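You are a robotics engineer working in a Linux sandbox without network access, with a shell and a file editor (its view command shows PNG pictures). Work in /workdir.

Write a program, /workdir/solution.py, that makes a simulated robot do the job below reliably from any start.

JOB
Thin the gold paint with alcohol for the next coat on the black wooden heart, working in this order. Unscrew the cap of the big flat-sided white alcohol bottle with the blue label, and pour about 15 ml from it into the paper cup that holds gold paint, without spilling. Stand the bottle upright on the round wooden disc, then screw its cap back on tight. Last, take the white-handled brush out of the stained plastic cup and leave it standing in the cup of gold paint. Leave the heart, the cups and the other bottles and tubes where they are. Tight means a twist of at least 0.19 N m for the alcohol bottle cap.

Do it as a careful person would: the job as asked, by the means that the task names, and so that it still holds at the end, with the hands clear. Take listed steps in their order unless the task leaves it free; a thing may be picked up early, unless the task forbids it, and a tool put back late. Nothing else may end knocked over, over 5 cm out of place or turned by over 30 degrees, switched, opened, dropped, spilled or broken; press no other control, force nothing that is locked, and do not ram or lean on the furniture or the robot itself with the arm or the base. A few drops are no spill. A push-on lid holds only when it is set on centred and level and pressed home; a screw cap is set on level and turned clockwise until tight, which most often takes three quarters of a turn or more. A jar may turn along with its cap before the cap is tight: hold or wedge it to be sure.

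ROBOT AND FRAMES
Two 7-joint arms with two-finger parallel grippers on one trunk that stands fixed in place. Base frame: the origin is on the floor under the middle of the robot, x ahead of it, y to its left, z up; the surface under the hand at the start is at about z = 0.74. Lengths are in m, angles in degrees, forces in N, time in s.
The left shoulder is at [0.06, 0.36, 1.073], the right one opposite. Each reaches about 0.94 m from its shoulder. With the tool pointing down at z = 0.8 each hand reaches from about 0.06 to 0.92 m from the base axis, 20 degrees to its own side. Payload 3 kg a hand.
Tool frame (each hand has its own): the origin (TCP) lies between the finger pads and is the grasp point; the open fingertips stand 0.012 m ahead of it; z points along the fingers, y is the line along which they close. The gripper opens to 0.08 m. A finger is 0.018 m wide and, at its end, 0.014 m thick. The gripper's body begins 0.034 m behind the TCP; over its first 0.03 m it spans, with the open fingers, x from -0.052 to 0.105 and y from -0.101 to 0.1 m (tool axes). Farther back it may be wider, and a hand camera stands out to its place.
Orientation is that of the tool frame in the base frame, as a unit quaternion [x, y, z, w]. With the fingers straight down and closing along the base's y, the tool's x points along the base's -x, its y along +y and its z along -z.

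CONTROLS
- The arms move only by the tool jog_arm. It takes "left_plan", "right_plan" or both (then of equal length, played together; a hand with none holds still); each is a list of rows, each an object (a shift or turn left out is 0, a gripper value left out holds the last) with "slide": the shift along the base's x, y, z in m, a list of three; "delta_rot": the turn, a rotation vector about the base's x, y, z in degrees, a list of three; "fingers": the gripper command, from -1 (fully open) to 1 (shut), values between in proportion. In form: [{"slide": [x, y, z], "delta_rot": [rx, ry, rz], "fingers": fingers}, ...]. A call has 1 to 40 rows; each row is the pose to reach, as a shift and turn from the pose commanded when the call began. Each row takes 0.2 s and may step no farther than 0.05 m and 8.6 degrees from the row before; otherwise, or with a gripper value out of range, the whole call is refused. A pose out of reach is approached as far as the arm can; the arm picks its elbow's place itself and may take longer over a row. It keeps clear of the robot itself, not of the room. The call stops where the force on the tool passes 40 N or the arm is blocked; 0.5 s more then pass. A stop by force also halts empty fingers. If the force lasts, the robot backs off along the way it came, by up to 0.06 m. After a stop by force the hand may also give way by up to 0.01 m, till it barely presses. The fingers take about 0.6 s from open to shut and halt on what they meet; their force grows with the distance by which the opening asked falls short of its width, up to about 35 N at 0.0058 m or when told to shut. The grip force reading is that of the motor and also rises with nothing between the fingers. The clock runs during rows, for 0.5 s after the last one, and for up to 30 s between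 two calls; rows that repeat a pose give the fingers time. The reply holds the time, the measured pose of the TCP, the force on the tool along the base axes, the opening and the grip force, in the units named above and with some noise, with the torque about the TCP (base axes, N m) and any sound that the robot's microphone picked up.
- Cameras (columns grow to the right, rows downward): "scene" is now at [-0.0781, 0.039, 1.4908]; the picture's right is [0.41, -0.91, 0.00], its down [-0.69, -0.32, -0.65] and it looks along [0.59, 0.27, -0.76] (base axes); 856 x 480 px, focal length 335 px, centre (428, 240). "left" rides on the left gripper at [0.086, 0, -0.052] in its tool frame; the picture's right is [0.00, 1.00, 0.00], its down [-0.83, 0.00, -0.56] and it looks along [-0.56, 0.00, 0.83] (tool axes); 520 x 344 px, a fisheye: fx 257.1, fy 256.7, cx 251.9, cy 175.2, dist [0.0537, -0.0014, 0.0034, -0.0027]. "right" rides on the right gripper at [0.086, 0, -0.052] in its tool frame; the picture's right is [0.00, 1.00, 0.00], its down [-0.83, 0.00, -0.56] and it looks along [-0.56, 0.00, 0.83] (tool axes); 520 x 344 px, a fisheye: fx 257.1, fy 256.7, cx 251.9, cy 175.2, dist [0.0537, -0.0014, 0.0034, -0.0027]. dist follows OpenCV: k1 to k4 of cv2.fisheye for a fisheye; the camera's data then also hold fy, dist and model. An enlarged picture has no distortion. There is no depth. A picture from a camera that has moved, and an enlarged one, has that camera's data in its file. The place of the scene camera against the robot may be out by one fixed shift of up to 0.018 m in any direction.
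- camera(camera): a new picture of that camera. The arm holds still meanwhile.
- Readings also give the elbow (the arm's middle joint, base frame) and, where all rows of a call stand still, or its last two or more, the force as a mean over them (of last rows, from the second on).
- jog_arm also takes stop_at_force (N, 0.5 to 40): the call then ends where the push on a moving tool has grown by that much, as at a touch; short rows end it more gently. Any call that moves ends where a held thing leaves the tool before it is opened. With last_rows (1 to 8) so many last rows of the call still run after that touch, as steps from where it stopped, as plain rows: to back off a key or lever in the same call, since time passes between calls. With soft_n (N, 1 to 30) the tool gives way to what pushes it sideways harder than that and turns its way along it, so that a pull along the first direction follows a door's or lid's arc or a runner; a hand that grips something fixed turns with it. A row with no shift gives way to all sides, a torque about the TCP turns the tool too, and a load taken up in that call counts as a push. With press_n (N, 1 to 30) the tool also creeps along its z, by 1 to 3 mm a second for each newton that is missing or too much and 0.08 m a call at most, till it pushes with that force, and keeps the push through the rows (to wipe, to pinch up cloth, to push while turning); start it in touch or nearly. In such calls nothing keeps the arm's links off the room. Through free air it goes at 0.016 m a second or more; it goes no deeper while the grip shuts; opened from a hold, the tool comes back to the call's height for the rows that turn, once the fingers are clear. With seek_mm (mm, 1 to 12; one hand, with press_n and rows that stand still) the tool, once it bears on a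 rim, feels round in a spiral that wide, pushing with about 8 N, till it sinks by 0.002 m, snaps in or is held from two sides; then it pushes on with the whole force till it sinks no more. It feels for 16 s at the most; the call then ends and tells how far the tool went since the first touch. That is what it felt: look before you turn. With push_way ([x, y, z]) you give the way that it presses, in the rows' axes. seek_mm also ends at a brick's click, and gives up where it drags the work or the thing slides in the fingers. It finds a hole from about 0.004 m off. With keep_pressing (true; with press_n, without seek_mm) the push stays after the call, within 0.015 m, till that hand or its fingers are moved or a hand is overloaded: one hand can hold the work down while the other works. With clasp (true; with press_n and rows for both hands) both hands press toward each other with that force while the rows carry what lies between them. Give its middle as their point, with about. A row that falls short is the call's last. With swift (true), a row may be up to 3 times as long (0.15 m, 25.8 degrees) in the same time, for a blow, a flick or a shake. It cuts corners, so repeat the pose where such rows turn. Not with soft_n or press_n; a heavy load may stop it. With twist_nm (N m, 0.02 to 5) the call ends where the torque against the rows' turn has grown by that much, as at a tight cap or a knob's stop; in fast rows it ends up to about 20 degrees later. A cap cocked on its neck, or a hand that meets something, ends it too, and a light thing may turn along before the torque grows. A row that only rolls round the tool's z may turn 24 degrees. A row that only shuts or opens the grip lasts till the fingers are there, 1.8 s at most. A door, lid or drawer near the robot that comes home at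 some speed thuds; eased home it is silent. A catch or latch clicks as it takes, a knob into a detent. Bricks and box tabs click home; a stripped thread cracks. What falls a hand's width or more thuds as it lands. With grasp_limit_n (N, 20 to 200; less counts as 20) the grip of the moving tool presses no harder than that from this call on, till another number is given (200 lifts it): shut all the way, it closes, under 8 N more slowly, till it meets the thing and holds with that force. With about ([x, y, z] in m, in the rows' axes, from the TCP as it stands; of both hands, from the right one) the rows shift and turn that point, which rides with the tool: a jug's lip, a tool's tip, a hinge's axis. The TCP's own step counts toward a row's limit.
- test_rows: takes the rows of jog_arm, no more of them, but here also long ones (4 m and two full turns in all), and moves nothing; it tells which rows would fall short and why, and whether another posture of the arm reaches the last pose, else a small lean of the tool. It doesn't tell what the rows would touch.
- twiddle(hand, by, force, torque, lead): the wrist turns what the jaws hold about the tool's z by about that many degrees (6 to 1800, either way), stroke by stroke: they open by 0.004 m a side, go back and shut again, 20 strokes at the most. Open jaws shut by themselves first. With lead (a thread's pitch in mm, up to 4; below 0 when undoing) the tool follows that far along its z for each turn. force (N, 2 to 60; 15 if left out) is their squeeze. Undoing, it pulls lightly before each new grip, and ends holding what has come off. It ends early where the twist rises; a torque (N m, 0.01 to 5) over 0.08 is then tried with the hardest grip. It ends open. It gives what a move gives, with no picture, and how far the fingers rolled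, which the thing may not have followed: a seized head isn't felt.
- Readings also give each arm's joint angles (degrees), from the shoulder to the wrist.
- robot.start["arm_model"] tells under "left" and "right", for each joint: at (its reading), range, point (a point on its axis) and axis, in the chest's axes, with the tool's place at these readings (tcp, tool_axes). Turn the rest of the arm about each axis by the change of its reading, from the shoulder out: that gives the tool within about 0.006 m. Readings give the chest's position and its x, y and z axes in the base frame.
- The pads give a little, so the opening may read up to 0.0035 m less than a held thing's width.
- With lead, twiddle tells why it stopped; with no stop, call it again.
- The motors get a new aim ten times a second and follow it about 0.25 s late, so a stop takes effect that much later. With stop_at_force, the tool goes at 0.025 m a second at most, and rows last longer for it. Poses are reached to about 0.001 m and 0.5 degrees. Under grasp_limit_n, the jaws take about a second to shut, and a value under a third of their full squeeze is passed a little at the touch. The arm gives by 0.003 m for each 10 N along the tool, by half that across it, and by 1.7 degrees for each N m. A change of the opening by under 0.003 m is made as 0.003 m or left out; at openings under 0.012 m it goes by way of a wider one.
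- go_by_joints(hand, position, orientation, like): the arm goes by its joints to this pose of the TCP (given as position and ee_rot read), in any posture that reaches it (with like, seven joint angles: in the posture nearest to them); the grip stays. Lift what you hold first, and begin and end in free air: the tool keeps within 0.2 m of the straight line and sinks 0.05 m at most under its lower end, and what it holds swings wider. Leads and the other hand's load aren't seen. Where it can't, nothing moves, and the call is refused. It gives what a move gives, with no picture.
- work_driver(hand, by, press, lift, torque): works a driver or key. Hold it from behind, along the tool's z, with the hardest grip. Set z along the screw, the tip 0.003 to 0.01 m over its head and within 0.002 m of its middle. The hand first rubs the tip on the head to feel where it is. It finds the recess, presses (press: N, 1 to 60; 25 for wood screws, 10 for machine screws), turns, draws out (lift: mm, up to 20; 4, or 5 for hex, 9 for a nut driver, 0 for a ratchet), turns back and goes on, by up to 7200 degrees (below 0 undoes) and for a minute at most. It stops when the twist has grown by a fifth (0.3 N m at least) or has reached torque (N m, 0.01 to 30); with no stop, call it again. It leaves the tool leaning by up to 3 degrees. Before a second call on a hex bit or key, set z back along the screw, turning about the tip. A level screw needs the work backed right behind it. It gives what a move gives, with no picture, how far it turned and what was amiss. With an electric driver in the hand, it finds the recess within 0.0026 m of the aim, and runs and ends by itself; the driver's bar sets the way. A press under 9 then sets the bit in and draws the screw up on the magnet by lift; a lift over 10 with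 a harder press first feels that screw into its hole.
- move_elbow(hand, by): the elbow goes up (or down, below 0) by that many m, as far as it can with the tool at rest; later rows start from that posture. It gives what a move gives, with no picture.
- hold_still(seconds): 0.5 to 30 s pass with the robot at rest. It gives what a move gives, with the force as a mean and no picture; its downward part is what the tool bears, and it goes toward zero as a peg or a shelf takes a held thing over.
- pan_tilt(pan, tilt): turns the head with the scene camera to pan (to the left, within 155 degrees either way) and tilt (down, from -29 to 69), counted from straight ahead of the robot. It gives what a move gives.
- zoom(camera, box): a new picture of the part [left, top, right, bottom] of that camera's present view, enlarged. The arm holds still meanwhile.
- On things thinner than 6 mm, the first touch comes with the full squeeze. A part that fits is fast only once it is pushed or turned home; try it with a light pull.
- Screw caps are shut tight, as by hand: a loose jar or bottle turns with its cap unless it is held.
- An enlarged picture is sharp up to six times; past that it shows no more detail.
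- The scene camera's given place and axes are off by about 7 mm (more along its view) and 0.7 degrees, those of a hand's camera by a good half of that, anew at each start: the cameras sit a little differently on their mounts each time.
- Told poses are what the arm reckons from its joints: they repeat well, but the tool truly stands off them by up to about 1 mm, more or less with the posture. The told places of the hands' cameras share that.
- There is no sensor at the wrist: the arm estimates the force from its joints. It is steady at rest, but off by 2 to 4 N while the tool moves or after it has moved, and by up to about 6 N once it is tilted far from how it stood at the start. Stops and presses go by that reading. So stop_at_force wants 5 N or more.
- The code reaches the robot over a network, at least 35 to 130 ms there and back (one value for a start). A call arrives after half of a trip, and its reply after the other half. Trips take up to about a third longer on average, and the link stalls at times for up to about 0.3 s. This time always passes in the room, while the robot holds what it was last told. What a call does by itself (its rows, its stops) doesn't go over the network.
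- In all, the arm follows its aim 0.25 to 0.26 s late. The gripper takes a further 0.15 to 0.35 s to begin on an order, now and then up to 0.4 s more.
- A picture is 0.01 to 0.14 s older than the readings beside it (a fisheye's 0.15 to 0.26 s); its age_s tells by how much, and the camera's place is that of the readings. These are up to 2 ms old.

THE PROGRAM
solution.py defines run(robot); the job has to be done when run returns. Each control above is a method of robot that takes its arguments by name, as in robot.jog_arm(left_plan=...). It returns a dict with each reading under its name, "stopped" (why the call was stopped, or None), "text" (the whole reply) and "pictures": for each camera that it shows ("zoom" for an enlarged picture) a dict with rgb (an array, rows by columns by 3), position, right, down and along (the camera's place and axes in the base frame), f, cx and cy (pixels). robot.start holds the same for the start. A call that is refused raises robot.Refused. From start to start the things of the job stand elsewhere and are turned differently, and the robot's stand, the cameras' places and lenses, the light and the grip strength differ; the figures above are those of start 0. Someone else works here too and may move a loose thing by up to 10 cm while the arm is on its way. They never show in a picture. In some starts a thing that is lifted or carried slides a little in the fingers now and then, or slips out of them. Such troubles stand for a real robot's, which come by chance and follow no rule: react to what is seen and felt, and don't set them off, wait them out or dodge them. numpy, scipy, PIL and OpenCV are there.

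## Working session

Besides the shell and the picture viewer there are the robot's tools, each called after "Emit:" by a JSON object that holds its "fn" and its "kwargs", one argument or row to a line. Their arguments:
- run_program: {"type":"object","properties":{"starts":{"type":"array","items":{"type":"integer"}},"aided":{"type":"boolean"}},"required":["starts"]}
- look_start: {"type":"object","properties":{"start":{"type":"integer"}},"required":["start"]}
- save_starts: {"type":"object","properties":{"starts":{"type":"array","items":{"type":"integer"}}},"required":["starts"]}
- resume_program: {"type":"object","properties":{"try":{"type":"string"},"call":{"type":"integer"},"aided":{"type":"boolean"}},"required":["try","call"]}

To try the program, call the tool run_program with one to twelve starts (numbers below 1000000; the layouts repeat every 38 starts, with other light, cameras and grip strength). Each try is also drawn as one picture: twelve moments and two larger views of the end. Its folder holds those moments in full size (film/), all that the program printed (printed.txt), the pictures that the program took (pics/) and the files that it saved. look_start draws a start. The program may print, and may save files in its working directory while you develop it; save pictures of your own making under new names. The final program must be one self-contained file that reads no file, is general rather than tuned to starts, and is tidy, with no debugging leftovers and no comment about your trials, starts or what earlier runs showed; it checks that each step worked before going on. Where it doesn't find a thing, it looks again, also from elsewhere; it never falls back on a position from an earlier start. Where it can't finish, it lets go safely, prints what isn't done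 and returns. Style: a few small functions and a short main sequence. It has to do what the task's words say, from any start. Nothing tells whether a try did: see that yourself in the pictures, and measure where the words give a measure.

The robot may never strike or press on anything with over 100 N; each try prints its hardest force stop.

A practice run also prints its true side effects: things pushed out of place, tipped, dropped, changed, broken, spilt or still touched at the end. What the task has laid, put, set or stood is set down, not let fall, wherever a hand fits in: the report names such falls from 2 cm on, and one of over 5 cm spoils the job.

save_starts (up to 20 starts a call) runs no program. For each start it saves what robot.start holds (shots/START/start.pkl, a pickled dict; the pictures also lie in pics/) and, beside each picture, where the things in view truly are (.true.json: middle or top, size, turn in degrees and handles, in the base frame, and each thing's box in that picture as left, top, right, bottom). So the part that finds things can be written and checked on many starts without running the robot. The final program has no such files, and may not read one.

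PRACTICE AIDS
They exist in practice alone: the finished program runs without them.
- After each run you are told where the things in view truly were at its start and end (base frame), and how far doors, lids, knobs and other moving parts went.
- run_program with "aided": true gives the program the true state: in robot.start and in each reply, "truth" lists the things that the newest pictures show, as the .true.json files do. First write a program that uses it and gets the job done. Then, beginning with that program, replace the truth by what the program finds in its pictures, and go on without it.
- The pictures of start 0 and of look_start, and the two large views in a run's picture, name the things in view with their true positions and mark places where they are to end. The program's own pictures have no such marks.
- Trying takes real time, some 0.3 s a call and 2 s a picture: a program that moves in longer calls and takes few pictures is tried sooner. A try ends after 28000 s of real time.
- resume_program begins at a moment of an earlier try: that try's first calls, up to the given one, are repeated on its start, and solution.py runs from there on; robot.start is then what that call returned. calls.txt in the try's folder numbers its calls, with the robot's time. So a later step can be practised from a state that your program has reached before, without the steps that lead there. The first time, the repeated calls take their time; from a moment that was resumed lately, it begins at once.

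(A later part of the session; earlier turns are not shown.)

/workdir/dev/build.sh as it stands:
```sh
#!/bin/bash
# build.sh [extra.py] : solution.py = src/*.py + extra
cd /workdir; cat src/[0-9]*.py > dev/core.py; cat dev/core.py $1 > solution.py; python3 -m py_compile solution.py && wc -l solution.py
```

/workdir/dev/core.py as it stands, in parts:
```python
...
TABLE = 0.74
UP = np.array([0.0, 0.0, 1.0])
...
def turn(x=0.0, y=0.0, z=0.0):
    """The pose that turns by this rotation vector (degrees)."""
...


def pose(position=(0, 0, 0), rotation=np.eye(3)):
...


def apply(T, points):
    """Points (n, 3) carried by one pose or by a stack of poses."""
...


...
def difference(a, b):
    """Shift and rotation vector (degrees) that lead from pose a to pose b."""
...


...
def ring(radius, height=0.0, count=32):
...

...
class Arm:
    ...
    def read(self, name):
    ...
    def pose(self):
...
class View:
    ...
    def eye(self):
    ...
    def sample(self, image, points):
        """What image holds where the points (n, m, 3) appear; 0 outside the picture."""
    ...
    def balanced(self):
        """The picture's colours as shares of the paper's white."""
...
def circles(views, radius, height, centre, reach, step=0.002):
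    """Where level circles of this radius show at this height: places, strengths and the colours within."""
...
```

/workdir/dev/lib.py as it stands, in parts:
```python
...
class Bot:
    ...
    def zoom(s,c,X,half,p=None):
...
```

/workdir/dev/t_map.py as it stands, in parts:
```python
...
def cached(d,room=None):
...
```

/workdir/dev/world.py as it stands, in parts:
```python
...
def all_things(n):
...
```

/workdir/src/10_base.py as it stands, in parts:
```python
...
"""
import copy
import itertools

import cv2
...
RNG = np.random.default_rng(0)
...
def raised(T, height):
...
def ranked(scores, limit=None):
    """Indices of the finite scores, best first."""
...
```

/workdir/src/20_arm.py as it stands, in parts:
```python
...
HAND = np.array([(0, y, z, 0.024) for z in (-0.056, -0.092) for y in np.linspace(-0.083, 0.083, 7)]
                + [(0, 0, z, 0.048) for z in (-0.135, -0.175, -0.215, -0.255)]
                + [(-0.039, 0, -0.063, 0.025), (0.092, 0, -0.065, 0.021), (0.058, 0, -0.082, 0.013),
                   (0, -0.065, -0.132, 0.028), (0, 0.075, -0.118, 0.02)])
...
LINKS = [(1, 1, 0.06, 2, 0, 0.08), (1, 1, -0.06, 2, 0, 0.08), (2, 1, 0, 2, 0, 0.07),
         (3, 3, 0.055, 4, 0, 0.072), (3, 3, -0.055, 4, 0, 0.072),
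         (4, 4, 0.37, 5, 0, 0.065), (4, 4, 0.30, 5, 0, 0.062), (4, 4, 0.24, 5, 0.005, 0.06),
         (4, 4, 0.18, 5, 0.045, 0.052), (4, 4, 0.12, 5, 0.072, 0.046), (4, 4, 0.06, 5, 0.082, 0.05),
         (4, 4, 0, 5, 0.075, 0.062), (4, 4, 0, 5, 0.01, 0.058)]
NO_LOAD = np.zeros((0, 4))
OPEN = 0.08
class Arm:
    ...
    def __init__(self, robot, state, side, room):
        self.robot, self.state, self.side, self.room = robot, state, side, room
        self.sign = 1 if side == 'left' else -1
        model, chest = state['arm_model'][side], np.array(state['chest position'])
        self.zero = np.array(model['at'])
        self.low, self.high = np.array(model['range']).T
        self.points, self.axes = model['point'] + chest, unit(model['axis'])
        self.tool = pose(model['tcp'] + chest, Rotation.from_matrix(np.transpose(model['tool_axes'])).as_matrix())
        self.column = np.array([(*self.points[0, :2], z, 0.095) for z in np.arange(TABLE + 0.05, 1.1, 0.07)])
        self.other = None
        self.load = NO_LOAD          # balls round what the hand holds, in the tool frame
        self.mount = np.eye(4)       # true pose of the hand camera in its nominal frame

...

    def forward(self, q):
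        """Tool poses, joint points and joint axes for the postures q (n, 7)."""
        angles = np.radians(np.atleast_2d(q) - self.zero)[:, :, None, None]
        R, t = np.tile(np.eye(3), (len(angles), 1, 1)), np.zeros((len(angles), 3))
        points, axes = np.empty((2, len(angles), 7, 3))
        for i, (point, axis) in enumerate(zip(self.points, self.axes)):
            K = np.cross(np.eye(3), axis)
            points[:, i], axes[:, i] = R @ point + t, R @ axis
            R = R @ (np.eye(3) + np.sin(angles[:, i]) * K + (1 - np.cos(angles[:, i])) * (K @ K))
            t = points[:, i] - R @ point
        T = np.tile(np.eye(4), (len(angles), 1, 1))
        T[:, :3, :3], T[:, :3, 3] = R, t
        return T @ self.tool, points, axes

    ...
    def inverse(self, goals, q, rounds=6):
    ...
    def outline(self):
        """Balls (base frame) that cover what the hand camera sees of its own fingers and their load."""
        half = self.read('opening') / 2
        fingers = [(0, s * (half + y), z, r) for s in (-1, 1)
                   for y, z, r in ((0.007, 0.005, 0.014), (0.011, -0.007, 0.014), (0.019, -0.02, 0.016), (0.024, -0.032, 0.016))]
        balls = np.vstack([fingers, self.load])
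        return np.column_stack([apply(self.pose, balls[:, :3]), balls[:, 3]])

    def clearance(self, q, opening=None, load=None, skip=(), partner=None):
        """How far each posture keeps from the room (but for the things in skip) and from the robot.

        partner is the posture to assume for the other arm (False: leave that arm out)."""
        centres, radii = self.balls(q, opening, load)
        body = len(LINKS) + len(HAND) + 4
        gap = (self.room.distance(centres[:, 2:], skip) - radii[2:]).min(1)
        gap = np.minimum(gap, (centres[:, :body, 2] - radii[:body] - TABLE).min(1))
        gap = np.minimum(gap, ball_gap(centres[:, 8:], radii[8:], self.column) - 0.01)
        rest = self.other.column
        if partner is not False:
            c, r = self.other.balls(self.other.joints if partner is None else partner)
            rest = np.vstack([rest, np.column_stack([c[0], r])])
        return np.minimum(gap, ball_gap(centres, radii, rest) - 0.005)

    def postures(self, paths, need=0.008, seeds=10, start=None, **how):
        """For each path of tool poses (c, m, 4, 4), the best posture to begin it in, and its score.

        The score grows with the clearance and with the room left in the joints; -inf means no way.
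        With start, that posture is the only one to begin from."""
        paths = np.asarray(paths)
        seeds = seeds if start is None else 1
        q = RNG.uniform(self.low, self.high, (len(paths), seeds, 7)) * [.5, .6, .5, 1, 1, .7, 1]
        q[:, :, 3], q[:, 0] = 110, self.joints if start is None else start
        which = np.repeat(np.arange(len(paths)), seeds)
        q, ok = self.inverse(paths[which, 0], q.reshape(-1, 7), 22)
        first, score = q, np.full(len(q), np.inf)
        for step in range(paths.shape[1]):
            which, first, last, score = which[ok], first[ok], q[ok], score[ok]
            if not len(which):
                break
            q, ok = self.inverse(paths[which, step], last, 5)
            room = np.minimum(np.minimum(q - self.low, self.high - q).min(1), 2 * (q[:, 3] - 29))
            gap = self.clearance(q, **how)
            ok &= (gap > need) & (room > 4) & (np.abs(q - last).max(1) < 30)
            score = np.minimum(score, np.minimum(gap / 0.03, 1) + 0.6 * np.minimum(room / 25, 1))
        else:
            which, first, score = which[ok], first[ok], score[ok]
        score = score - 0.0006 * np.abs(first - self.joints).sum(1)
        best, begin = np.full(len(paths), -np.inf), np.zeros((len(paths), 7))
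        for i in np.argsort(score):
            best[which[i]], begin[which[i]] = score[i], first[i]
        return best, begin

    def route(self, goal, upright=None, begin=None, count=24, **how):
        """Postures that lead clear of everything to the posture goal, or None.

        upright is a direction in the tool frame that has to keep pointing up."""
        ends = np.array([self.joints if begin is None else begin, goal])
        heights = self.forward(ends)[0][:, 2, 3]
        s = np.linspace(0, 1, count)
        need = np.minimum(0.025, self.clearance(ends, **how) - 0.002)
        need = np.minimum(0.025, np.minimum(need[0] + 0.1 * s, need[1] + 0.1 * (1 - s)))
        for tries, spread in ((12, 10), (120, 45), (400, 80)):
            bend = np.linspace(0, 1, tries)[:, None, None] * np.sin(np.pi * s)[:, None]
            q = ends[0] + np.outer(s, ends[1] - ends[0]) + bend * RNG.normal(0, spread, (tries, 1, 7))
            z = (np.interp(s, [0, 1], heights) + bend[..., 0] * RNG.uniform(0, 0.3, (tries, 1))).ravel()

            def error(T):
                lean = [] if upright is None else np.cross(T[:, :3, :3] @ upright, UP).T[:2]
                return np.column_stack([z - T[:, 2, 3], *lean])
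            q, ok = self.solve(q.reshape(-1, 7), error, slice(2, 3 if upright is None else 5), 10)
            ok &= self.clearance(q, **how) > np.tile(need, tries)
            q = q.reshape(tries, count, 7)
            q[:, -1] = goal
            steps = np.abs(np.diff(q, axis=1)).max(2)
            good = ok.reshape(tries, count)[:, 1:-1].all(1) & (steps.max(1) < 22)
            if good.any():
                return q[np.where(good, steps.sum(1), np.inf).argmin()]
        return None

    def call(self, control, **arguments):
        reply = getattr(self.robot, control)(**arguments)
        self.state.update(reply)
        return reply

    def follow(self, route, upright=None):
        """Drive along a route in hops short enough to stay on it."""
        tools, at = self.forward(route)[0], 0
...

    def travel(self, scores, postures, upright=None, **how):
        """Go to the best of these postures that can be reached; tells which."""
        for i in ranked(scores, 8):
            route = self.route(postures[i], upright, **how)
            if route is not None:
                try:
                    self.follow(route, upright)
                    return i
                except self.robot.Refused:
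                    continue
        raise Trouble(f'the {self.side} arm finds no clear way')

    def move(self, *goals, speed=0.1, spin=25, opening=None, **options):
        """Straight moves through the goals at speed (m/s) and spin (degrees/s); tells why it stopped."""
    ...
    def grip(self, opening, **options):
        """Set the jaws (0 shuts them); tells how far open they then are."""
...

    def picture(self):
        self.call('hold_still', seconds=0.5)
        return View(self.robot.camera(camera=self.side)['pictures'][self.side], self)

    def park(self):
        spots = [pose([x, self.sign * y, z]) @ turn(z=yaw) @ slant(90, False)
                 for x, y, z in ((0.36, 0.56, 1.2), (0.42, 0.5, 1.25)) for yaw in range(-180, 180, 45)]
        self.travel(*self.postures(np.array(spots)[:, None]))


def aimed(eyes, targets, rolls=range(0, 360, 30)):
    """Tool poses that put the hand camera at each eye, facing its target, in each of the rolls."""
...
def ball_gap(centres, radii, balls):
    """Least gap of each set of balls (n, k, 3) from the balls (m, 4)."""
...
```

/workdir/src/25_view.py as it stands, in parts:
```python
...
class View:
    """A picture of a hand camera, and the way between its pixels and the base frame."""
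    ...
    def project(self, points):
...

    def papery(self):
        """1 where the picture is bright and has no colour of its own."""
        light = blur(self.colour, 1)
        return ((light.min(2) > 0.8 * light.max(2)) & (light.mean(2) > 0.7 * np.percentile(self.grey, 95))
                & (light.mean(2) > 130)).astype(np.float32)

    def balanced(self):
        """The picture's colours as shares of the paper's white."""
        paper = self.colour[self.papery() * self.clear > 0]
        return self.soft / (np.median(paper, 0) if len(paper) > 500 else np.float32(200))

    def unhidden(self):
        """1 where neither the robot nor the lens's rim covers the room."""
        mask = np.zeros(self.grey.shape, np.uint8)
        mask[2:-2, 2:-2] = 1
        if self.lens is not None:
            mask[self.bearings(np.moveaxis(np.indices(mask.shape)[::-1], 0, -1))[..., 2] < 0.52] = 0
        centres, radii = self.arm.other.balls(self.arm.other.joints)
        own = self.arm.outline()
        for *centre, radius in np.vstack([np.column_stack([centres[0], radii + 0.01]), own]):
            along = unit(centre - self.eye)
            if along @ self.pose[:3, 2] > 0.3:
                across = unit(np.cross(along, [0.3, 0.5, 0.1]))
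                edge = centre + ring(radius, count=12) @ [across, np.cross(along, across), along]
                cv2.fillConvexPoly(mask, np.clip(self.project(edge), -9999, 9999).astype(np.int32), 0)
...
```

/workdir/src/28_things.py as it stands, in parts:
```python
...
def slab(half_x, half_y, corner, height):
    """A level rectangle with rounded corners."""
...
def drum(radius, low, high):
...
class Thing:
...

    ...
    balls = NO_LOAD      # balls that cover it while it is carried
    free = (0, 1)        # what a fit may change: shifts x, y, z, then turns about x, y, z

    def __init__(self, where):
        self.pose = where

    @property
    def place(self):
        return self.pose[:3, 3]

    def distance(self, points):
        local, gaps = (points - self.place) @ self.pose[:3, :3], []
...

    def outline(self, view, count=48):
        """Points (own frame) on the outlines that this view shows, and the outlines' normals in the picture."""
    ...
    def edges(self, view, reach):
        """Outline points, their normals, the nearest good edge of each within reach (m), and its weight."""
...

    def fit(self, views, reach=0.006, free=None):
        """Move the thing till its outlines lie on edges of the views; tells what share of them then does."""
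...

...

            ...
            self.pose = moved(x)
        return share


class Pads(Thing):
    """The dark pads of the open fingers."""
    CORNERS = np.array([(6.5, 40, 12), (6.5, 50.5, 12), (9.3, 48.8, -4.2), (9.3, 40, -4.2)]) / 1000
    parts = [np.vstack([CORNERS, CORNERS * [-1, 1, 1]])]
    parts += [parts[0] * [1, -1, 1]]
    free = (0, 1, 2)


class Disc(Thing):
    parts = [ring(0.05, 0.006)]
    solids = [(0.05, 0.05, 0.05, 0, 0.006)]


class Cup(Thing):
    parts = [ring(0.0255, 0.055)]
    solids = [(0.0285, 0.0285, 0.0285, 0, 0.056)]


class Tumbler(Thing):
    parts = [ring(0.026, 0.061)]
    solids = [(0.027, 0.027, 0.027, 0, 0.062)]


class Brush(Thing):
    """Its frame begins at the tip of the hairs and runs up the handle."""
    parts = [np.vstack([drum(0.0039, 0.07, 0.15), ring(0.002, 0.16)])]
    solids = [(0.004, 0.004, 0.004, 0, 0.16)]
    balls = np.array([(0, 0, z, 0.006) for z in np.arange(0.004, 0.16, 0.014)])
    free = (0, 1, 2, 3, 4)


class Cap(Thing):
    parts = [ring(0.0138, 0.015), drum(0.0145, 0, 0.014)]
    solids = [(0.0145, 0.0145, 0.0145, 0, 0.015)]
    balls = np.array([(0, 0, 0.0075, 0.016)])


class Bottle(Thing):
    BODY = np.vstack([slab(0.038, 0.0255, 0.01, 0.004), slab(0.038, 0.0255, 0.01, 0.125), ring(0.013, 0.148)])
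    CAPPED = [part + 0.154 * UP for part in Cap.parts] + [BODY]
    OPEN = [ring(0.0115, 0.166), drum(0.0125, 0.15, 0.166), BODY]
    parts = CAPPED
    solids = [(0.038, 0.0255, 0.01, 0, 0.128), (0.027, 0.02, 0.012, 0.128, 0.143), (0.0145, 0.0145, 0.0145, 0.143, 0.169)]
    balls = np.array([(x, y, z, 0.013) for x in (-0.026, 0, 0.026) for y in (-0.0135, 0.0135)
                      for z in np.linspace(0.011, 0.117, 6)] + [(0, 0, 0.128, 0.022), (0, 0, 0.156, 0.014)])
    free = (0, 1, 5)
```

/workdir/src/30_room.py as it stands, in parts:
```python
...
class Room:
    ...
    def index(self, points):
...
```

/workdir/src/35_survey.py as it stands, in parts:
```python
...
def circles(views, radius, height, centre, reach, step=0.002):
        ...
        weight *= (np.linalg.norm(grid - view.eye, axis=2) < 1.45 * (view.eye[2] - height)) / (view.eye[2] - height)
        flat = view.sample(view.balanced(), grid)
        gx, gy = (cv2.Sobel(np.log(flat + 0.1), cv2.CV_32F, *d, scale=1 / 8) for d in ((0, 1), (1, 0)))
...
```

View /workdir/dev/m0.png

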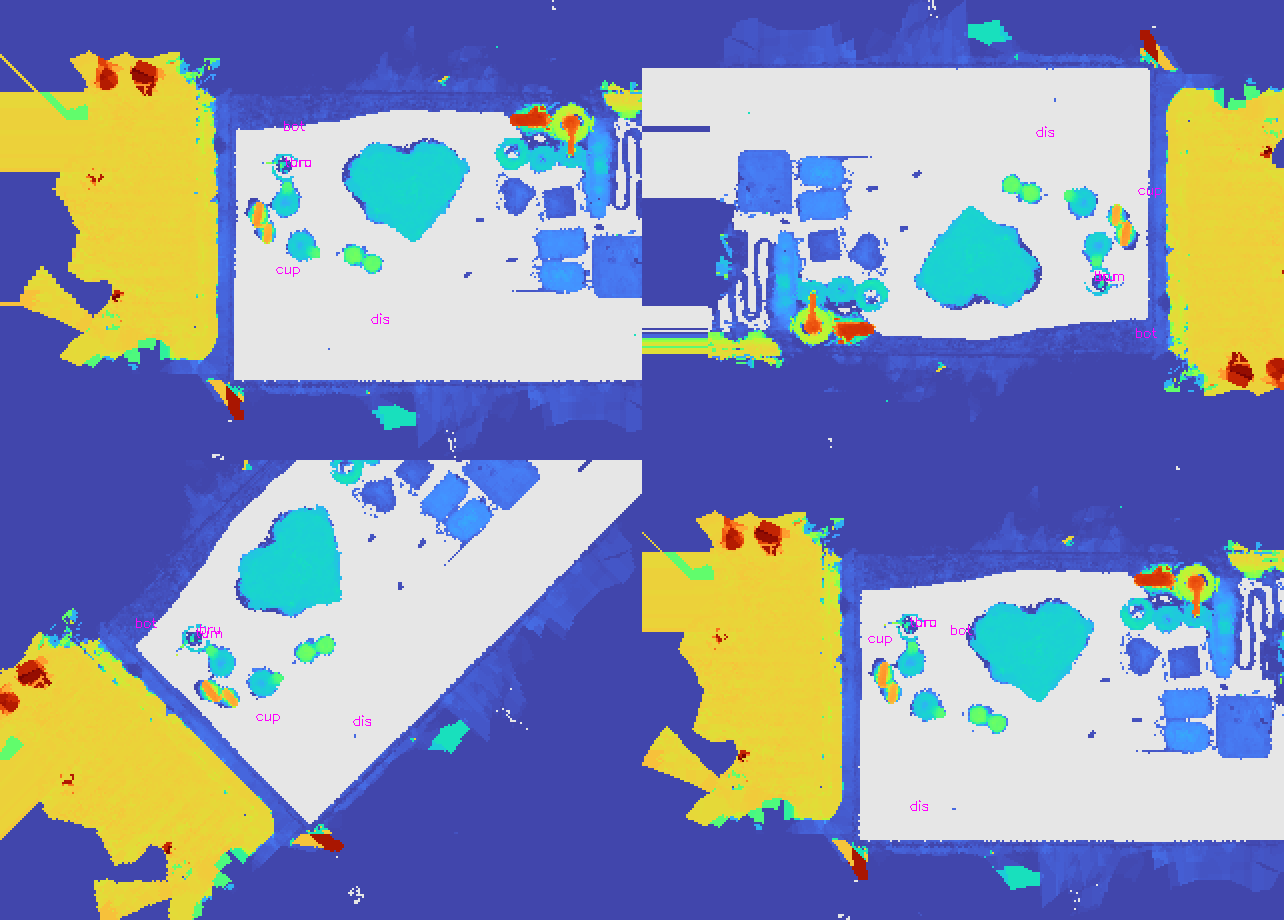

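```bash
cd /workdir; python3 - <<'E'
s=open('src/28_things.py').read()
old=s[s.index("class Disc(Thing):"):]
new='''class Disc(Thing):
    name = 'wooden disc'
    parts = [ring(0.05, 0.006)]
    solids = [(0.05, 0.05, 0.05, 0, 0.006)]
    circle = (0.05, 0.006)

    def coloured(self, red, green, blue):
        return red > 0.55 and 0.12 < 1 - blue / red < 0.5


class Cup(Thing):
    name = 'cup of gold paint'
    parts = [ring(0.0255, 0.055)]
    solids = [(0.0285, 0.0285, 0.0285, 0, 0.056)]
    circle = (0.0255, 0.055)

    def coloured(self, red, green, blue):
        return red < 0.8 and red - blue > 0.35 * red and green - blue > 0.12 * red


class Tumbler(Thing):
    name = 'stained cup'
    parts = [ring(0.0272, 0.061)]
    solids = [(0.028, 0.028, 0.028, 0, 0.062)]
    circle = (0.0272, 0.061)

    def coloured(self, red, green, blue):
        return 0.35 < red < 0.85 and 0.7 * red < green < red and blue > 0.93 * green


class Brush(Thing):
    """Its frame begins at the tip of the hairs and runs up the handle."""
    name = 'brush'
    parts = [np.vstack([drum(0.0039, 0.072, 0.15), ring(0.002, 0.16)])]
    solids = [(0.004, 0.004, 0.004, 0, 0.16)]
    balls = np.array([(0, 0, z, 0.006) for z in np.arange(0.004, 0.16, 0.014)])
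    free = (0, 1, 2, 3, 4)


class Cap(Thing):
    name = 'cap'
    parts = [ring(0.0138, 0.015), drum(0.0145, 0, 0.014)]
    solids = [(0.0145, 0.0145, 0.0145, 0, 0.015)]
    balls = np.array([(0, 0, 0.0075, 0.016)])
    circle = (0.0142, 0.014)

    def coloured(self, red, green, blue):
        return min(red, green, blue) > max(0.6, 0.85 * max(red, green, blue))


class Bottle(Thing):
    name = 'alcohol bottle'
    BODY = np.vstack([slab(0.038, 0.0255, 0.01, 0.004), slab(0.038, 0.0255, 0.01, 0.125), ring(0.013, 0.148)])
    CAPPED = [part + 0.154 * UP for part in Cap.parts] + [BODY]
    OPEN = [ring(0.0115, 0.166), drum(0.0125, 0.15, 0.166), BODY]
    parts = CAPPED
    solids = [(0.038, 0.0255, 0.01, 0, 0.128), (0.027, 0.02, 0.012, 0.128, 0.143), (0.0145, 0.0145, 0.0145, 0.143, 0.169)]
    balls = np.array([(x, y, z, 0.013) for x in (-0.026, 0, 0.026) for y in (-0.0135, 0.0135)
                      for z in np.linspace(0.011, 0.117, 6)] + [(0, 0, 0.128, 0.022), (0, 0, 0.156, 0.014)])
    free = (0, 1, 5)
    circle = (0.0142, 0.168)
    yaws = range(0, 180, 10)
    coloured = Cap.coloured
'''
s=s.replace(old,new)
s=s.replace('''    free = (0, 1)        # what a fit may change: shifts x, y, z, then turns about x, y, z

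    def __init__(self, where):
''','''    free = (0, 1)        # what a fit may change: shifts x, y, z, then turns about x, y, z
    circle = None        # radius and height of the level circle by which it is spotted
    yaws = (0,)          # the turns in which it looks different

    def __init__(self, where=np.eye(4)):
''')
s=s.replace('''    def fit(self, views, reach=0.006, free=None):''','''    def choose(self, poses, views):
        """Take the one of these poses in which the outlines meet the most edges."""
        def support(where):
            self.pose = where
            return np.concatenate([self.edges(view, 0.002)[3] for view in views] + [np.zeros(20)]).mean()
        self.pose = max(poses, key=support)

    def fit(self, views, reach=0.006, free=None):''')
open('src/28_things.py','w').write(s)
E
dev/build.sh; cd dev; cat > t_find.py <<'E'
from world import *
def near(views,place): return sorted(views,key=lambda v:np.linalg.norm(v.eye-place)+1*(v.sample(v.clear,place[None,None])[0,0]<0.5))[:6]
for d in sys.argv[1:]:
    V,arms=cached(d); n=int(d.split('start')[-1]); T=all_things(n); print(d)
    for k,c in (('disc',Disc),('cup',Cup),('bottle',Bottle),('tumbler',Tumbler)):
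        t=time.time(); th=c(); P,S,C=circles(V[::3]+V[1::3],c.circle[0],TABLE+c.circle[1],[0.62,0],0.66); out=[]
        for p,s,col in [x for x in zip(P,S,C) if th.coloured(*x[2])][:3]:
            if s<0.25: break
            U=near(V[::3],p); th.choose([pose(p-UP*c.circle[1])@turn(z=y) for y in c.yaws],U); sh=th.fit(U,0.004)
            e=np.linalg.norm(th.place-T[k].place); ye=(difference(th.pose,T[k].pose)[1][2]+90)%180-90
            o=f"{'*' if e<0.01 else ' '}s{s:.2f} f{sh:.2f}"+(f' e{e*1000:.1f}' if e<0.01 else '')+(f' y{ye:.0f}' if k=='bottle' and e<0.01 else '')
            if k=='tumbler':
                b=Brush(); b.choose([pose(th.place)@turn(z=a)@pose([-0.014,0,0.0047])@turn(y=30) for a in range(0,360,4)],U); sh=b.fit(U,0.003)
                o+=f' brush f{sh:.2f} e{np.linalg.norm(apply(b.pose,UP[None]*0.13)-apply(T["brush"].pose,UP[None]*0.13))*1000:.1f}'
            out.append(o)
        print('  ',k,f'{time.time()-t:.1f}s',' | '.join(out),flush=True)
E
export OMP_NUM_THREADS=1; (python3 t_find.py ../runs/012_start{38,41,43,46,47,51} > /tmp/a.txt 2>&1 &  python3 t_find.py ../runs/012_start{55,61,64,69,74,75} > /tmp/b.txt 2>&1; wait); cat /tmp/a.txt /tmp/b.txt
```

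```text
790 solution.py
../runs/012_start38
   disc 6.5s *s0.78 f0.64 e1.8 |  s0.31 f0.38 |  s0.27 f0.35
   cup 6.1s *s0.84 f0.88 e2.4
   bottle 6.2s *s0.65 f0.73 e3.0 y2 |  s0.26 f0.18
   tumbler 6.4s *s0.59 f0.66 e2.7 brush f0.63 e3.2
../runs/012_start41
   disc 6.2s *s0.76 f0.82 e0.6 |  s0.39 f0.24 |  s0.38 f0.29
   cup 5.5s *s0.72 f0.94 e0.9
   bottle 5.3s *s0.63 f0.71 e0.5 y1
   tumbler 8.6s  s0.70 f0.66 brush f0.34 e862.4 |  s0.64 f0.75 brush f0.37 e944.1 | *s0.61 f0.64 e1.3 brush f0.77 e1.1
../runs/012_start43
   disc 6.3s *s0.78 f0.74 e0.5 |  s0.33 f0.22 |  s0.33 f0.22
   cup 6.1s *s0.79 f0.94 e0.6
   bottle 6.9s *s0.62 f0.71 e1.9 y-0 |  s0.30 f0.35 |  s0.29 f0.34
   tumbler 7.4s *s0.57 f0.68 e1.2 brush f0.67 e1.0 |  s0.29 f0.70 brush f0.40 e863.2 |  s0.27 f0.41 brush f0.35 e773.1
../runs/012_start46
   disc 6.6s *s0.77 f0.64 e1.3 |  s0.31 f0.31 |  s0.30 f0.36
   cup 6.4s *s0.85 f0.90 e1.0
   bottle 7.4s *s0.51 f0.59 e2.3 y-0 |  s0.27 f0.29 |  s0.26 f0.27
   tumbler 6.3s *s0.55 f0.67 e1.5 brush f0.78 e2.1
../runs/012_start47
   disc 6.6s *s0.75 f0.53 e1.5 |  s0.39 f0.27 |  s0.37 f0.32
   cup 6.5s *s0.84 f0.83 e1.8
   bottle 7.5s *s0.62 f0.55 e3.2 y0 |  s0.29 f0.34 |  s0.26 f0.40
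   tumbler 9.0s  s0.64 f0.69 brush f0.32 e768.9 | *s0.62 f0.69 e3.4 brush f0.72 e2.5 |  s0.60 f0.42 brush f0.40 e82.4
../runs/012_start51
   disc 6.2s *s0.78 f0.70 e0.8 |  s0.35 f0.36 |  s0.35 f0.32
   cup 5.0s *s0.84 f0.80 e1.8 |  s0.25 f0.47
   bottle 6.8s *s0.64 f0.64 e4.2 y2 |  s0.33 f0.30 |  s0.30 f0.26
   tumbler 8.0s *s0.54 f0.54 e2.3 brush f0.50 e3.5 |  s0.29 f0.70 brush f0.38 e869.7 |  s0.29 f0.35 brush f0.37 e768.5
../runs/012_start55
   disc 6.7s *s0.72 f0.74 e0.8 |  s0.38 f0.24 |  s0.38 f0.22
   cup 6.4s *s0.84 f0.84 e0.6 |  s0.25 f0.39
   bottle 6.7s *s0.67 f0.59 e0.5 y1 |  s0.27 f0.24 |  s0.26 f0.22
   tumbler 7.5s  s0.71 f0.71 brush f0.36 e937.8 |  s0.71 f0.65 brush f0.36 e871.7 |  s0.67 f0.42 brush f0.37 e84.9
../runs/012_start61
   disc 6.0s *s0.79 f0.80 e0.9 |  s0.42 f0.25 |  s0.34 f0.33
   cup 5.0s *s0.75 f0.86 e1.6
   bottle 6.3s *s0.69 f0.69 e0.9 y1 |  s0.33 f0.50 |  s0.27 f0.36
   tumbler 8.1s  s0.64 f0.57 brush f0.49 e81.0 | *s0.62 f0.65 e0.6 brush f0.65 e2.6 |  s0.61 f0.72 brush f0.48 e868.7
../runs/012_start64
   disc 6.2s *s0.76 f0.73 e1.5 |  s0.39 f0.23 |  s0.35 f0.21
   cup 5.9s *s0.81 f0.87 e1.2
   bottle 6.8s *s0.68 f0.70 e1.1 y-0 |  s0.26 f0.30
   tumbler 7.7s  s0.71 f0.73 brush f0.36 e861.1 |  s0.63 f0.74 brush f0.38 e934.9 | *s0.63 f0.63 e1.2 brush f0.75 e1.6
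../runs/012_start69
   disc 6.6s *s0.78 f0.75 e1.9 |  s0.35 f0.28 |  s0.34 f0.26
   cup 6.3s *s0.83 f0.81 e2.1
   bottle 7.1s *s0.61 f0.57 e2.3 y2 |  s0.29 f0.23 |  s0.28 f0.32
   tumbler 7.0s *s0.61 f0.70 e1.5 brush f0.66 e2.7 |  s0.60 f0.75 brush f0.41 e868.4 |  s0.28 f0.30 brush f0.35 e780.2
../runs/012_start74
   disc 6.5s *s0.65 f0.73 e2.4 |  s0.37 f0.27 |  s0.33 f0.24
   cup 6.5s *s0.76 f0.90 e0.8
   bottle 7.6s *s0.55 f0.63 e0.8 y3 |  s0.28 f0.36 |  s0.28 f0.28
   tumbler 8.9s  s0.67 f0.68 brush f0.37 e846.2 | *s0.62 f0.63 e1.6 brush f0.65 e2.4 |  s0.59 f0.75 brush f0.37 e931.1
../runs/012_start75
   disc 6.2s *s0.71 f0.73 e1.1 |  s0.41 f0.23 |  s0.40 f0.20
   cup 5.8s *s0.79 f0.87 e1.2
   bottle 6.5s *s0.62 f0.69 e0.7 y-1 |  s0.27 f0.22
   tumbler 7.5s *s0.63 f0.67 e0.4 brush f0.77 e1.0 |  s0.61 f0.63 brush f0.35 e941.5 |  s0.29 f0.26 brush f0.31 e842.6
```

```bash
cd /workdir/dev; cat > t_b2.py <<'E'
from world import *
def near(views,place): return sorted(views,key=lambda v:np.linalg.norm(v.eye-place)+1*(v.sample(v.clear,place[None,None])[0,0]<0.5))[:6]
for d in sys.argv[1:]:
    V,arms=cached(d); n=int(d.split('start')[-1]); T=all_things(n); b=T['brush']; U=near(V[::3],T['tumbler'].place+0.06*UP); b.fit(U,0.003)
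    z=np.arange(0.02,0.17,0.006); C=np.median([v.sample(v.balanced(),apply(b.pose,z[:,None]*UP)[None])[0] for v in U],0)
    if d==sys.argv[1]: print(' '.join(f'{x*1000:4.0f}' for x in z))
    print(' '.join(f'{x:4.2f}' for x in C.min(1)))
E
python3 t_b2.py ../runs/012_start{38,41,43,46,47,51,55,61}
```

```text
  20   26   32   38   44   50   56   62   68   74   80   86   92   98  104  110  116  122  128  134  140  146  152  158  164  170
0.62 0.66 0.70 0.70 0.52 0.31 0.31 0.39 0.66 1.05 1.09 1.11 1.11 1.11 1.11 1.10 1.10 1.10 1.10 1.09 1.09 1.06 1.00 0.94 0.71 0.69
0.63 0.70 0.71 0.63 0.43 0.25 0.25 0.33 0.65 1.03 1.01 1.00 1.00 1.00 1.01 1.01 1.01 1.00 1.00 0.99 0.99 0.97 0.91 0.84 0.38 0.38
0.62 0.66 0.67 0.62 0.37 0.27 0.28 0.30 0.68 1.07 1.08 1.08 1.10 1.10 1.12 1.11 1.10 1.10 1.02 1.03 1.01 0.99 0.97 0.88 0.42 0.35
0.61 0.68 0.70 0.72 0.52 0.37 0.33 0.34 0.56 1.04 1.08 1.08 1.08 1.08 1.07 1.06 1.05 1.05 1.03 1.04 1.01 0.96 0.94 0.78 0.46 0.39
0.58 0.60 0.65 0.65 0.46 0.33 0.31 0.30 0.67 0.98 1.02 1.01 1.01 1.00 1.00 1.01 0.99 0.96 0.95 0.95 0.93 0.91 0.88 0.77 0.66 0.63
0.56 0.61 0.65 0.65 0.57 0.48 0.38 0.36 0.43 0.70 0.86 0.89 0.92 0.94 0.99 1.00 0.99 0.85 0.90 0.98 0.98 0.96 0.96 0.91 0.90 0.71
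0.55 0.62 0.69 0.67 0.50 0.31 0.29 0.34 0.60 0.97 1.00 1.00 1.00 0.99 0.98 0.99 0.99 0.99 0.98 0.97 0.95 0.95 0.93 0.77 0.40 0.38
0.50 0.48 0.50 0.49 0.22 0.16 0.17 0.17 0.40 0.90 0.94 0.97 0.97 0.95 0.97 1.01 1.00 1.01 1.01 1.03 1.03 1.02 0.98 0.92 0.30 0.26
```

```bash
cd /workdir; python3 - <<'E'
s=open('src/20_arm.py').read()
s=s.replace('''        self.load = NO_LOAD          # balls round what the hand holds, in the tool frame
''','''        self.held = None
        self.grasp = np.eye(4)       # pose of what the hand holds, in the tool frame
''')
s=s.replace('''    def forward(self, q):''','''    @property
    def load(self):
        return NO_LOAD if self.held is None else self.held.carried(self.grasp)

    def forward(self, q):''')
s=s.replace('''    def clearance(self, q, opening=None, load=None, skip=(), partner=None):
        """How far each posture keeps from the room (but for the things in skip) and from the robot.

        partner is the posture to assume for the other arm (False: leave that arm out)."""
        centres, radii = self.balls(q, opening, load)
        body = len(LINKS) + len(HAND) + 4
        gap = (self.room.distance(centres[:, 2:], skip) - radii[2:]).min(1)
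        gap = np.minimum(gap, (centres[:, :body, 2] - radii[:body] - TABLE).min(1))
        gap = np.minimum(gap, ball_gap(centres[:, 8:], radii[8:], self.column) - 0.01)
        rest = self.other.column
        if partner is not False:
            c, r = self.other.balls(self.other.joints if partner is None else partner)
            rest = np.vstack([rest, np.column_stack([c[0], r])])
        return np.minimum(gap, ball_gap(centres, radii, rest) - 0.005)
''','''    def bulk(self, q=None, **how):
        """Balls (base frame) that cover the arm in these postures, or in its present one."""
        centres, radii = self.balls(self.joints if q is None else q, **how)
        return np.column_stack([centres.reshape(-1, 3), np.tile(radii, len(centres))])

    def clearance(self, q, opening=None, load=None, skip=(), partner=None):
        """How far each posture keeps from the room (but for the things in skip) and from the robot.

        partner holds the balls to assume for the other arm."""
        centres, radii = self.balls(q, opening, load)
        body = len(LINKS) + len(HAND)
        gap = (self.room.distance(centres[:, 2:], [*skip, self.held, self.other.held]) - radii[2:]).min(1)
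        gap = np.minimum(gap, (centres[:, :body, 2] - radii[:body] - TABLE).min(1) + 0.004)
        gap = np.minimum(gap, ball_gap(centres[:, 8:], radii[8:], self.column) - 0.01)
        rest = np.vstack([self.other.column, self.other.bulk() if partner is None else partner])
        return np.minimum(gap, ball_gap(centres, radii, rest) - 0.005)
''')
old=s[s.index("    def postures(self"):s.index("    def route(self")]
new='''    def postures(self, paths, need=0.008, seeds=10, start=None, **how):
        """For each path of tool poses (c, m, 4, 4), the score of the best way along it, and its postures.

        The score grows with the clearance and with the room left in the joints; -inf means no way.
        With start, that posture is the only one to begin from."""
        paths = np.asarray(paths)
        seeds = seeds if start is None else 1
        q = RNG.uniform(self.low, self.high, (len(paths), seeds, 7)) * [.5, .6, .5, 1, 1, .7, 1]
        q[:, :, 3], q[:, 0] = 110, self.joints if start is None else start
        which = np.repeat(np.arange(len(paths)), seeds)
        q, alive = self.inverse(paths[which, 0], q.reshape(-1, 7), 22)
        ways, score = np.repeat(q[:, None], paths.shape[1], 1), np.full(len(q), np.inf)
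        for step in range(paths.shape[1]):
            i = np.flatnonzero(alive)
            if not len(i):
                break
            last = ways[i, step - 1]
            ways[i, step], reached = self.inverse(paths[which[i], step], last, 5)
            q = ways[i, step]
            room = np.minimum(np.minimum(q - self.low, self.high - q).min(1), 2 * (q[:, 3] - 29))
            gap = self.clearance(q, **how)
            alive[i] = reached & (gap > need) & (room > 4) & (np.abs(q - last).max(1) < 35)
            score[i] = np.minimum(score[i], np.minimum(gap / 0.03, 1) + 0.6 * np.minimum(room / 25, 1))
        score = np.where(alive, score - 0.0006 * np.abs(ways[:, 0] - self.joints).sum(1), -np.inf)
        best = score.reshape(-1, seeds).argmax(1) + seeds * np.arange(len(paths))
        return score[best], ways[best]

    def vantages(self, target, bearings=range(0, 360, 30), slopes=(55, 70), reaches=(0.28, 0.38), partner=None):
        """Postures, with their scores, in which the hand camera has a free sight of the target."""
        offsets = np.array([(turn(z=bearing) @ turn(y=-slope))[:3, 0] * reach
                            for bearing, slope, reach in itertools.product(bearings, slopes, reaches)])
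        lines = target + np.linspace(0.35, 1, 12)[:, None] * offsets[:, None]
        partner = self.other.bulk() if partner is None else partner
        free = np.minimum(self.room.distance(lines).min(1), ball_gap(lines, 0, partner))
        tools = aimed(target + offsets, target)
        scores, ways = self.postures(tools[:, None], need=0.015, seeds=3, partner=partner)
        return scores + np.repeat(np.where(free > 0.01, np.minimum(free / 0.04, 1), -np.inf), len(tools) // len(free)), ways

'''
s=s.replace(old,new)
s=s.replace('''        self.state.update(reply)
        return reply
''','''        self.state.update(reply)
        if self.held is not None:
            self.held.pose = self.pose @ self.grasp
        return reply
''')
s=s.replace('''    def travel(self, scores, postures, upright=None, **how):
        """Go to the best of these postures that can be reached; tells which."""
        for i in ranked(scores, 8):
            route = self.route(postures[i], upright, **how)''','''    def travel(self, scores, ways):
        """Go to the start of the best of these ways that can be reached; tells which."""
        upright = None if self.held is None else self.pose[2, :3]
        for i in ranked(scores, 8):
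            route = self.route(ways[i, 0], upright)''')
s=s.replace('''    def route(self, goal, upright=None, begin=None, count=24, **how):''','''    def route(self, goal, upright=None, count=24):''')
s=s.replace('''        ends = np.array([self.joints if begin is None else begin, goal])''','''        ends = np.array([self.joints, goal])''')
s=s.replace("self.clearance(ends, **how)","self.clearance(ends)").replace("ok &= self.clearance(q, **how) > np.tile","ok &= self.clearance(q) > np.tile")
s=s.replace('''    def picture(self):''','''    def hold(self, thing):
        """Count the thing, as it now lies, as part of the hand."""
        self.held, self.grasp = thing, np.linalg.inv(self.pose) @ thing.pose

    def release(self, opening):
        self.held = None
        self.grip(opening)

    def lower(self, depth):
        """Sink by depth at most, till the hand or its load bears on something; tells whether it did."""
        goal = raised(self.pose, -depth)
        for _ in range(4):
            height = self.pose[2, 3]
            stopped = self.move(goal, speed=0.01, stop_at_force=6)
            if not stopped or height - self.pose[2, 3] < 0.002:
                break
        return bool(stopped)

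    def picture(self):''')
s=s.replace('''    def park(self):
        spots''','''    def park(self):
        if self.sign * self.pose[1, 3] > 0.49 and self.pose[2, 3] > 1.19 and self.pose[0, 3] < 0.43:
            return
        spots''')
open('src/20_arm.py','w').write(s)

s=open('src/25_view.py').read()
s=s.replace('''        centres, radii = self.arm.other.balls(self.arm.other.joints)
        own = self.arm.outline()
        for *centre, radius in np.vstack([np.column_stack([centres[0], radii + 0.01]), own]):''','''        for *centre, radius in np.vstack([self.arm.other.bulk(load=NO_LOAD) + [0, 0, 0, 0.004], self.arm.outline()]):''')
s=s.replace('''    def papery(self):''','''    def enlarged(self, point, radius):
        """A new, enlarged picture of what lies within radius of the point."""
        size = np.array(self.grey.shape[::-1])
        half = np.clip(self.focal[0] * radius / np.linalg.norm(point - self.eye), 44, size.min() / 2 - 1)
        middle = np.clip(self.project(point), half, size - half)
        box = [int(v) for v in (*middle - half, *middle + half)]
        return View(self.arm.robot.zoom(camera=self.arm.side, box=box)['pictures']['zoom'], self.arm)

    def papery(self):''')
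open('src/25_view.py','w').write(s)

s=open('src/20_arm.py').read()
s=s.replace('''        """Balls (base frame) that cover what the hand camera sees of its own fingers and their load."""''','''        """Balls (base frame) that cover what the hand camera sees of its own fingers."""''')
s=s.replace('''        fingers = [(0, s * (half + y), z, r) for s in (-1, 1)
                   for y, z, r in ((0.007, 0.005, 0.014), (0.011, -0.007, 0.014), (0.019, -0.02, 0.016), (0.024, -0.032, 0.016))]
        balls = np.vstack([fingers, self.load])
''','''        balls = np.array([(0, s * (half + y), z, r) for s in (-1, 1) for y, z, r in FINGER])
''')
s=s.replace('''NO_LOAD = np''','''FINGER = [(0.007, 0.005, 0.012), (0.011, -0.007, 0.014), (0.019, -0.02, 0.016), (0.024, -0.032, 0.016)]
NO_LOAD = np''')
open('src/20_arm.py','w').write(s)

s=open('src/28_things.py').read()
s=s.replace('''    def distance(self, points):''','''    def carried(self, grasp):
        return np.column_stack([apply(grasp, self.balls[:, :3]), self.balls[:, 3]])

    def distance(self, points):''')
s=s.replace('''class Pads(Thing):''','''class PLACEHOLDER
class Pads(Thing):''')
s=s.replace('''        return share


class PLACEHOLDER
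''','''        return share

    def examine(self, views, place):
        """Fit the thing to the views, standing near this place; tells how well it fits."""
        heading = np.degrees(np.arctan2(self.pose[1, 0], self.pose[0, 0]))
        self.choose([pose(place) @ turn(z=heading + yaw) for yaw in self.yaws], views)
        return self.fit(views, 0.004)


''')
s=s.replace("yaws = range(0, 180, 10)","yaws = range(-90, 90, 10)")
old=s[s.index("class Tumbler(Thing):"):s.index("class Cap(Thing):")]
new='''class Brush(Thing):
    """Its frame begins at the tip of the hairs and runs up the black ferrule and the white handle."""
    name = 'brush'
    parts = [np.vstack([drum(0.0039, 0.085, 0.14), ring(0.003, 0.069), ring(0.002, 0.16)]), drum(0.0027, 0.044, 0.069)]
    solids = [(0.004, 0.004, 0.004, 0, 0.16)]
    balls = np.array([(0, 0, z, 0.006) for z in np.arange(0.004, 0.16, 0.014)])
    free = (0, 1, 2, 3, 4)

    def likeness(self, views):
        """How much brighter the handle shows than the ferrule."""
        axis = apply(self.pose, np.outer([0.052, 0.06, 0.086, 0.1, 0.115, 0.13], UP))[None]
        light = np.median([view.sample(view.balanced, axis)[0].min(1) for view in views], 0)
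        return light[2:].min() - light[:2].min()

    def lean_in(self, cup, views):
        """Find the brush leaning on the rim of this cup; tells how well it shows there."""
        poses = [pose(cup.place) @ turn(z=bearing) @ cup.rest for bearing in range(0, 360, 4)]
        self.choose(sorted(poses, key=lambda where: Brush(where).likeness(views))[-12:], views)
        return min(self.fit(views, 0.003), self.likeness(views))


class Tumbler(Thing):
    name = 'stained cup with the brush'
    parts = [ring(0.0272, 0.061)]
    solids = [(0.028, 0.028, 0.028, 0, 0.062)]
    circle = (0.0272, 0.061)
    rest = pose([-0.014, 0, 0.0047]) @ turn(y=30)     # how a brush leans in it

    def __init__(self, where=np.eye(4)):
        super().__init__(where)
        self.brush = Brush()

    def coloured(self, red, green, blue):
        return 0.3 < red < 0.9 and 0.65 * red < green < 1.05 * red and blue > 0.9 * green

    def examine(self, views, place):
        return min(super().examine(views, place), self.brush.lean_in(self, views))


'''
s=s.replace(old,new)
open('src/28_things.py','w').write(s)

s=open('src/25_view.py').read()
s=s.replace('''    def balanced(self):''','''    @functools.cached_property
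    def balanced(self):''')
open('src/25_view.py','w').write(s)
s=open('src/10_base.py').read()
s=s.replace("import copy\n","import copy\nimport functools\n")
open('src/10_base.py','w').write(s)
s=open('src/35_survey.py').read()
s=s.replace("view.balanced()","view.balanced")
s+='''

def find(thing, views, centre, reach):
    """Place the thing where these views show it, within reach of centre; tells whether they do."""
    radius, height = thing.circle
    height = height + thing.floor
    spots = [(place, strength) for place, strength, colour in zip(*circles(views, radius, height, centre, reach + radius))
             if thing.coloured(*colour) and np.linalg.norm((place - centre)[:2]) < reach]
    results = []
    for place, strength in spots[:8]:
        if strength > 0.6 * spots[0][1]:
            shown = [view for view in views if view.sample(view.clear, place[None, None]) > 0.5]
            near = sorted(shown or views, key=lambda view: np.linalg.norm(view.eye - place))[:8]
            trial = copy.deepcopy(thing)
            share = trial.examine(near, place - UP * thing.circle[1])
            results.append((share * strength, share, near, place))
    _, share, near, place = max(results, key=lambda result: result[0], default=(0, 0, None, None))
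    return share > 0.4 and thing.examine(near, place - UP * thing.circle[1]) > 0
'''
open('src/35_survey.py','w').write(s)
s=open('src/28_things.py').read()
s=s.replace('''    yaws = (0,) ''','''    floor = TABLE        # the height of what it stands on
    yaws = (0,) ''')
open('src/28_things.py','w').write(s)
E
dev/build.sh; cd dev; cat > t_find.py <<'E'
from world import *
_ex=Tumbler.examine
def ex(s,v,p):
    r=_ex(s,v,p); print(f'[{r:.2f} {s.brush.likeness(v):.2f}]',end=' '); return r
Tumbler.examine=ex
for d in sys.argv[1:]:
    V,arms=cached(d); n=int(d.split('start')[-1]); T=all_things(n); print(d)
    for k,c in (('tumbler',Tumbler),):
        t=time.time(); th=c(); ok=find(th,V[::3]+V[1::3],np.array([0.62,0,0]),0.62)
        print('  ',k,ok,f'{time.time()-t:.1f}s',np.round((th.place-T[k].place)*1000,1),(apply(th.brush.pose,UP[None]*0.13)-apply(T["brush"].pose,UP[None]*0.13))[0].round(4)*1000,flush=True)
E
export OMP_NUM_THREADS=1; (python3 t_find.py ../runs/012_start{38,41,43,46,47,51} > /tmp/a.txt 2>&1 &  python3 t_find.py ../runs/012_start{55,61,64,69,74,75} > /tmp/b.txt 2>&1; wait); cat /tmp/a.txt /tmp/b.txt
```

```text
884 solution.py
../runs/012_start38
[0.21 0.84] [0.58 0.83] [0.58 0.83]    tumbler True 5.7s [1.8 2.6 0. ] [2.1 2.7 1.1]
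../runs/012_start41
[0.27 0.52] [0.28 0.28] [0.67 0.79] [0.67 0.79]    tumbler True 5.5s [ 0.4 -0.6  0. ] [-0.8 -1.1  0.7]
../runs/012_start43
[0.28 0.61] [0.71 0.88] [0.71 0.88]    tumbler True 5.3s [0.1 1.1 0. ] [ 0.8  0.6 -0.5]
../runs/012_start46
[0.22 0.86] [0.66 0.79] [0.66 0.79]    tumbler True 5.1s [-1.1  0.5  0. ] [-0.1 -0.6  1.7]
../runs/012_start47
[0.27 0.35] [0.67 0.67] [0.28 0.71] [0.67 0.67]    tumbler True 5.4s [-1.1  3.4  0. ] [-1.   3.   1.6]
../runs/012_start51
[0.52 0.82] [0.52 0.82]    tumbler True 5.0s [3.4 1.2 0. ] [2.8 0.2 1.8]
../runs/012_start55
[0.22 0.55] [0.20 0.20] [0.26 0.63] [0.66 0.72] [0.66 0.72]    tumbler True 6.4s [0.1 0.  0. ] [-0.2  1.6  1.8]
../runs/012_start61
[0.31 0.59] [0.65 0.85] [0.65 0.85]    tumbler True 5.2s [ 0.1 -0.4  0. ] [-0.4 -1.9  1.4]
../runs/012_start64
[0.26 0.49] [0.26 0.26] [0.64 0.79] [0.64 0.79]    tumbler True 5.5s [-0.4 -1.2  0. ] [-0.7 -0.3  0.2]
../runs/012_start69
[0.23 0.70] [0.41 0.50] [0.71 0.71] [0.71 0.71]    tumbler True 5.3s [ 0.3 -1.5  0. ] [ 1.  -3.3  1.1]
../runs/012_start74
[0.29 0.49] [0.27 0.74] [0.63 0.71] [0.26 0.26] [0.63 0.71]    tumbler True 5.9s [-0.7  0.2  0. ] [-1.3  1.4  0.2]
../runs/012_start75
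[0.21 0.48] [0.65 0.76] [0.13 0.13] [0.65 0.76]    tumbler True 5.5s [ 0.3 -0.3  0. ] [-0.3  1.  -0.6]
```

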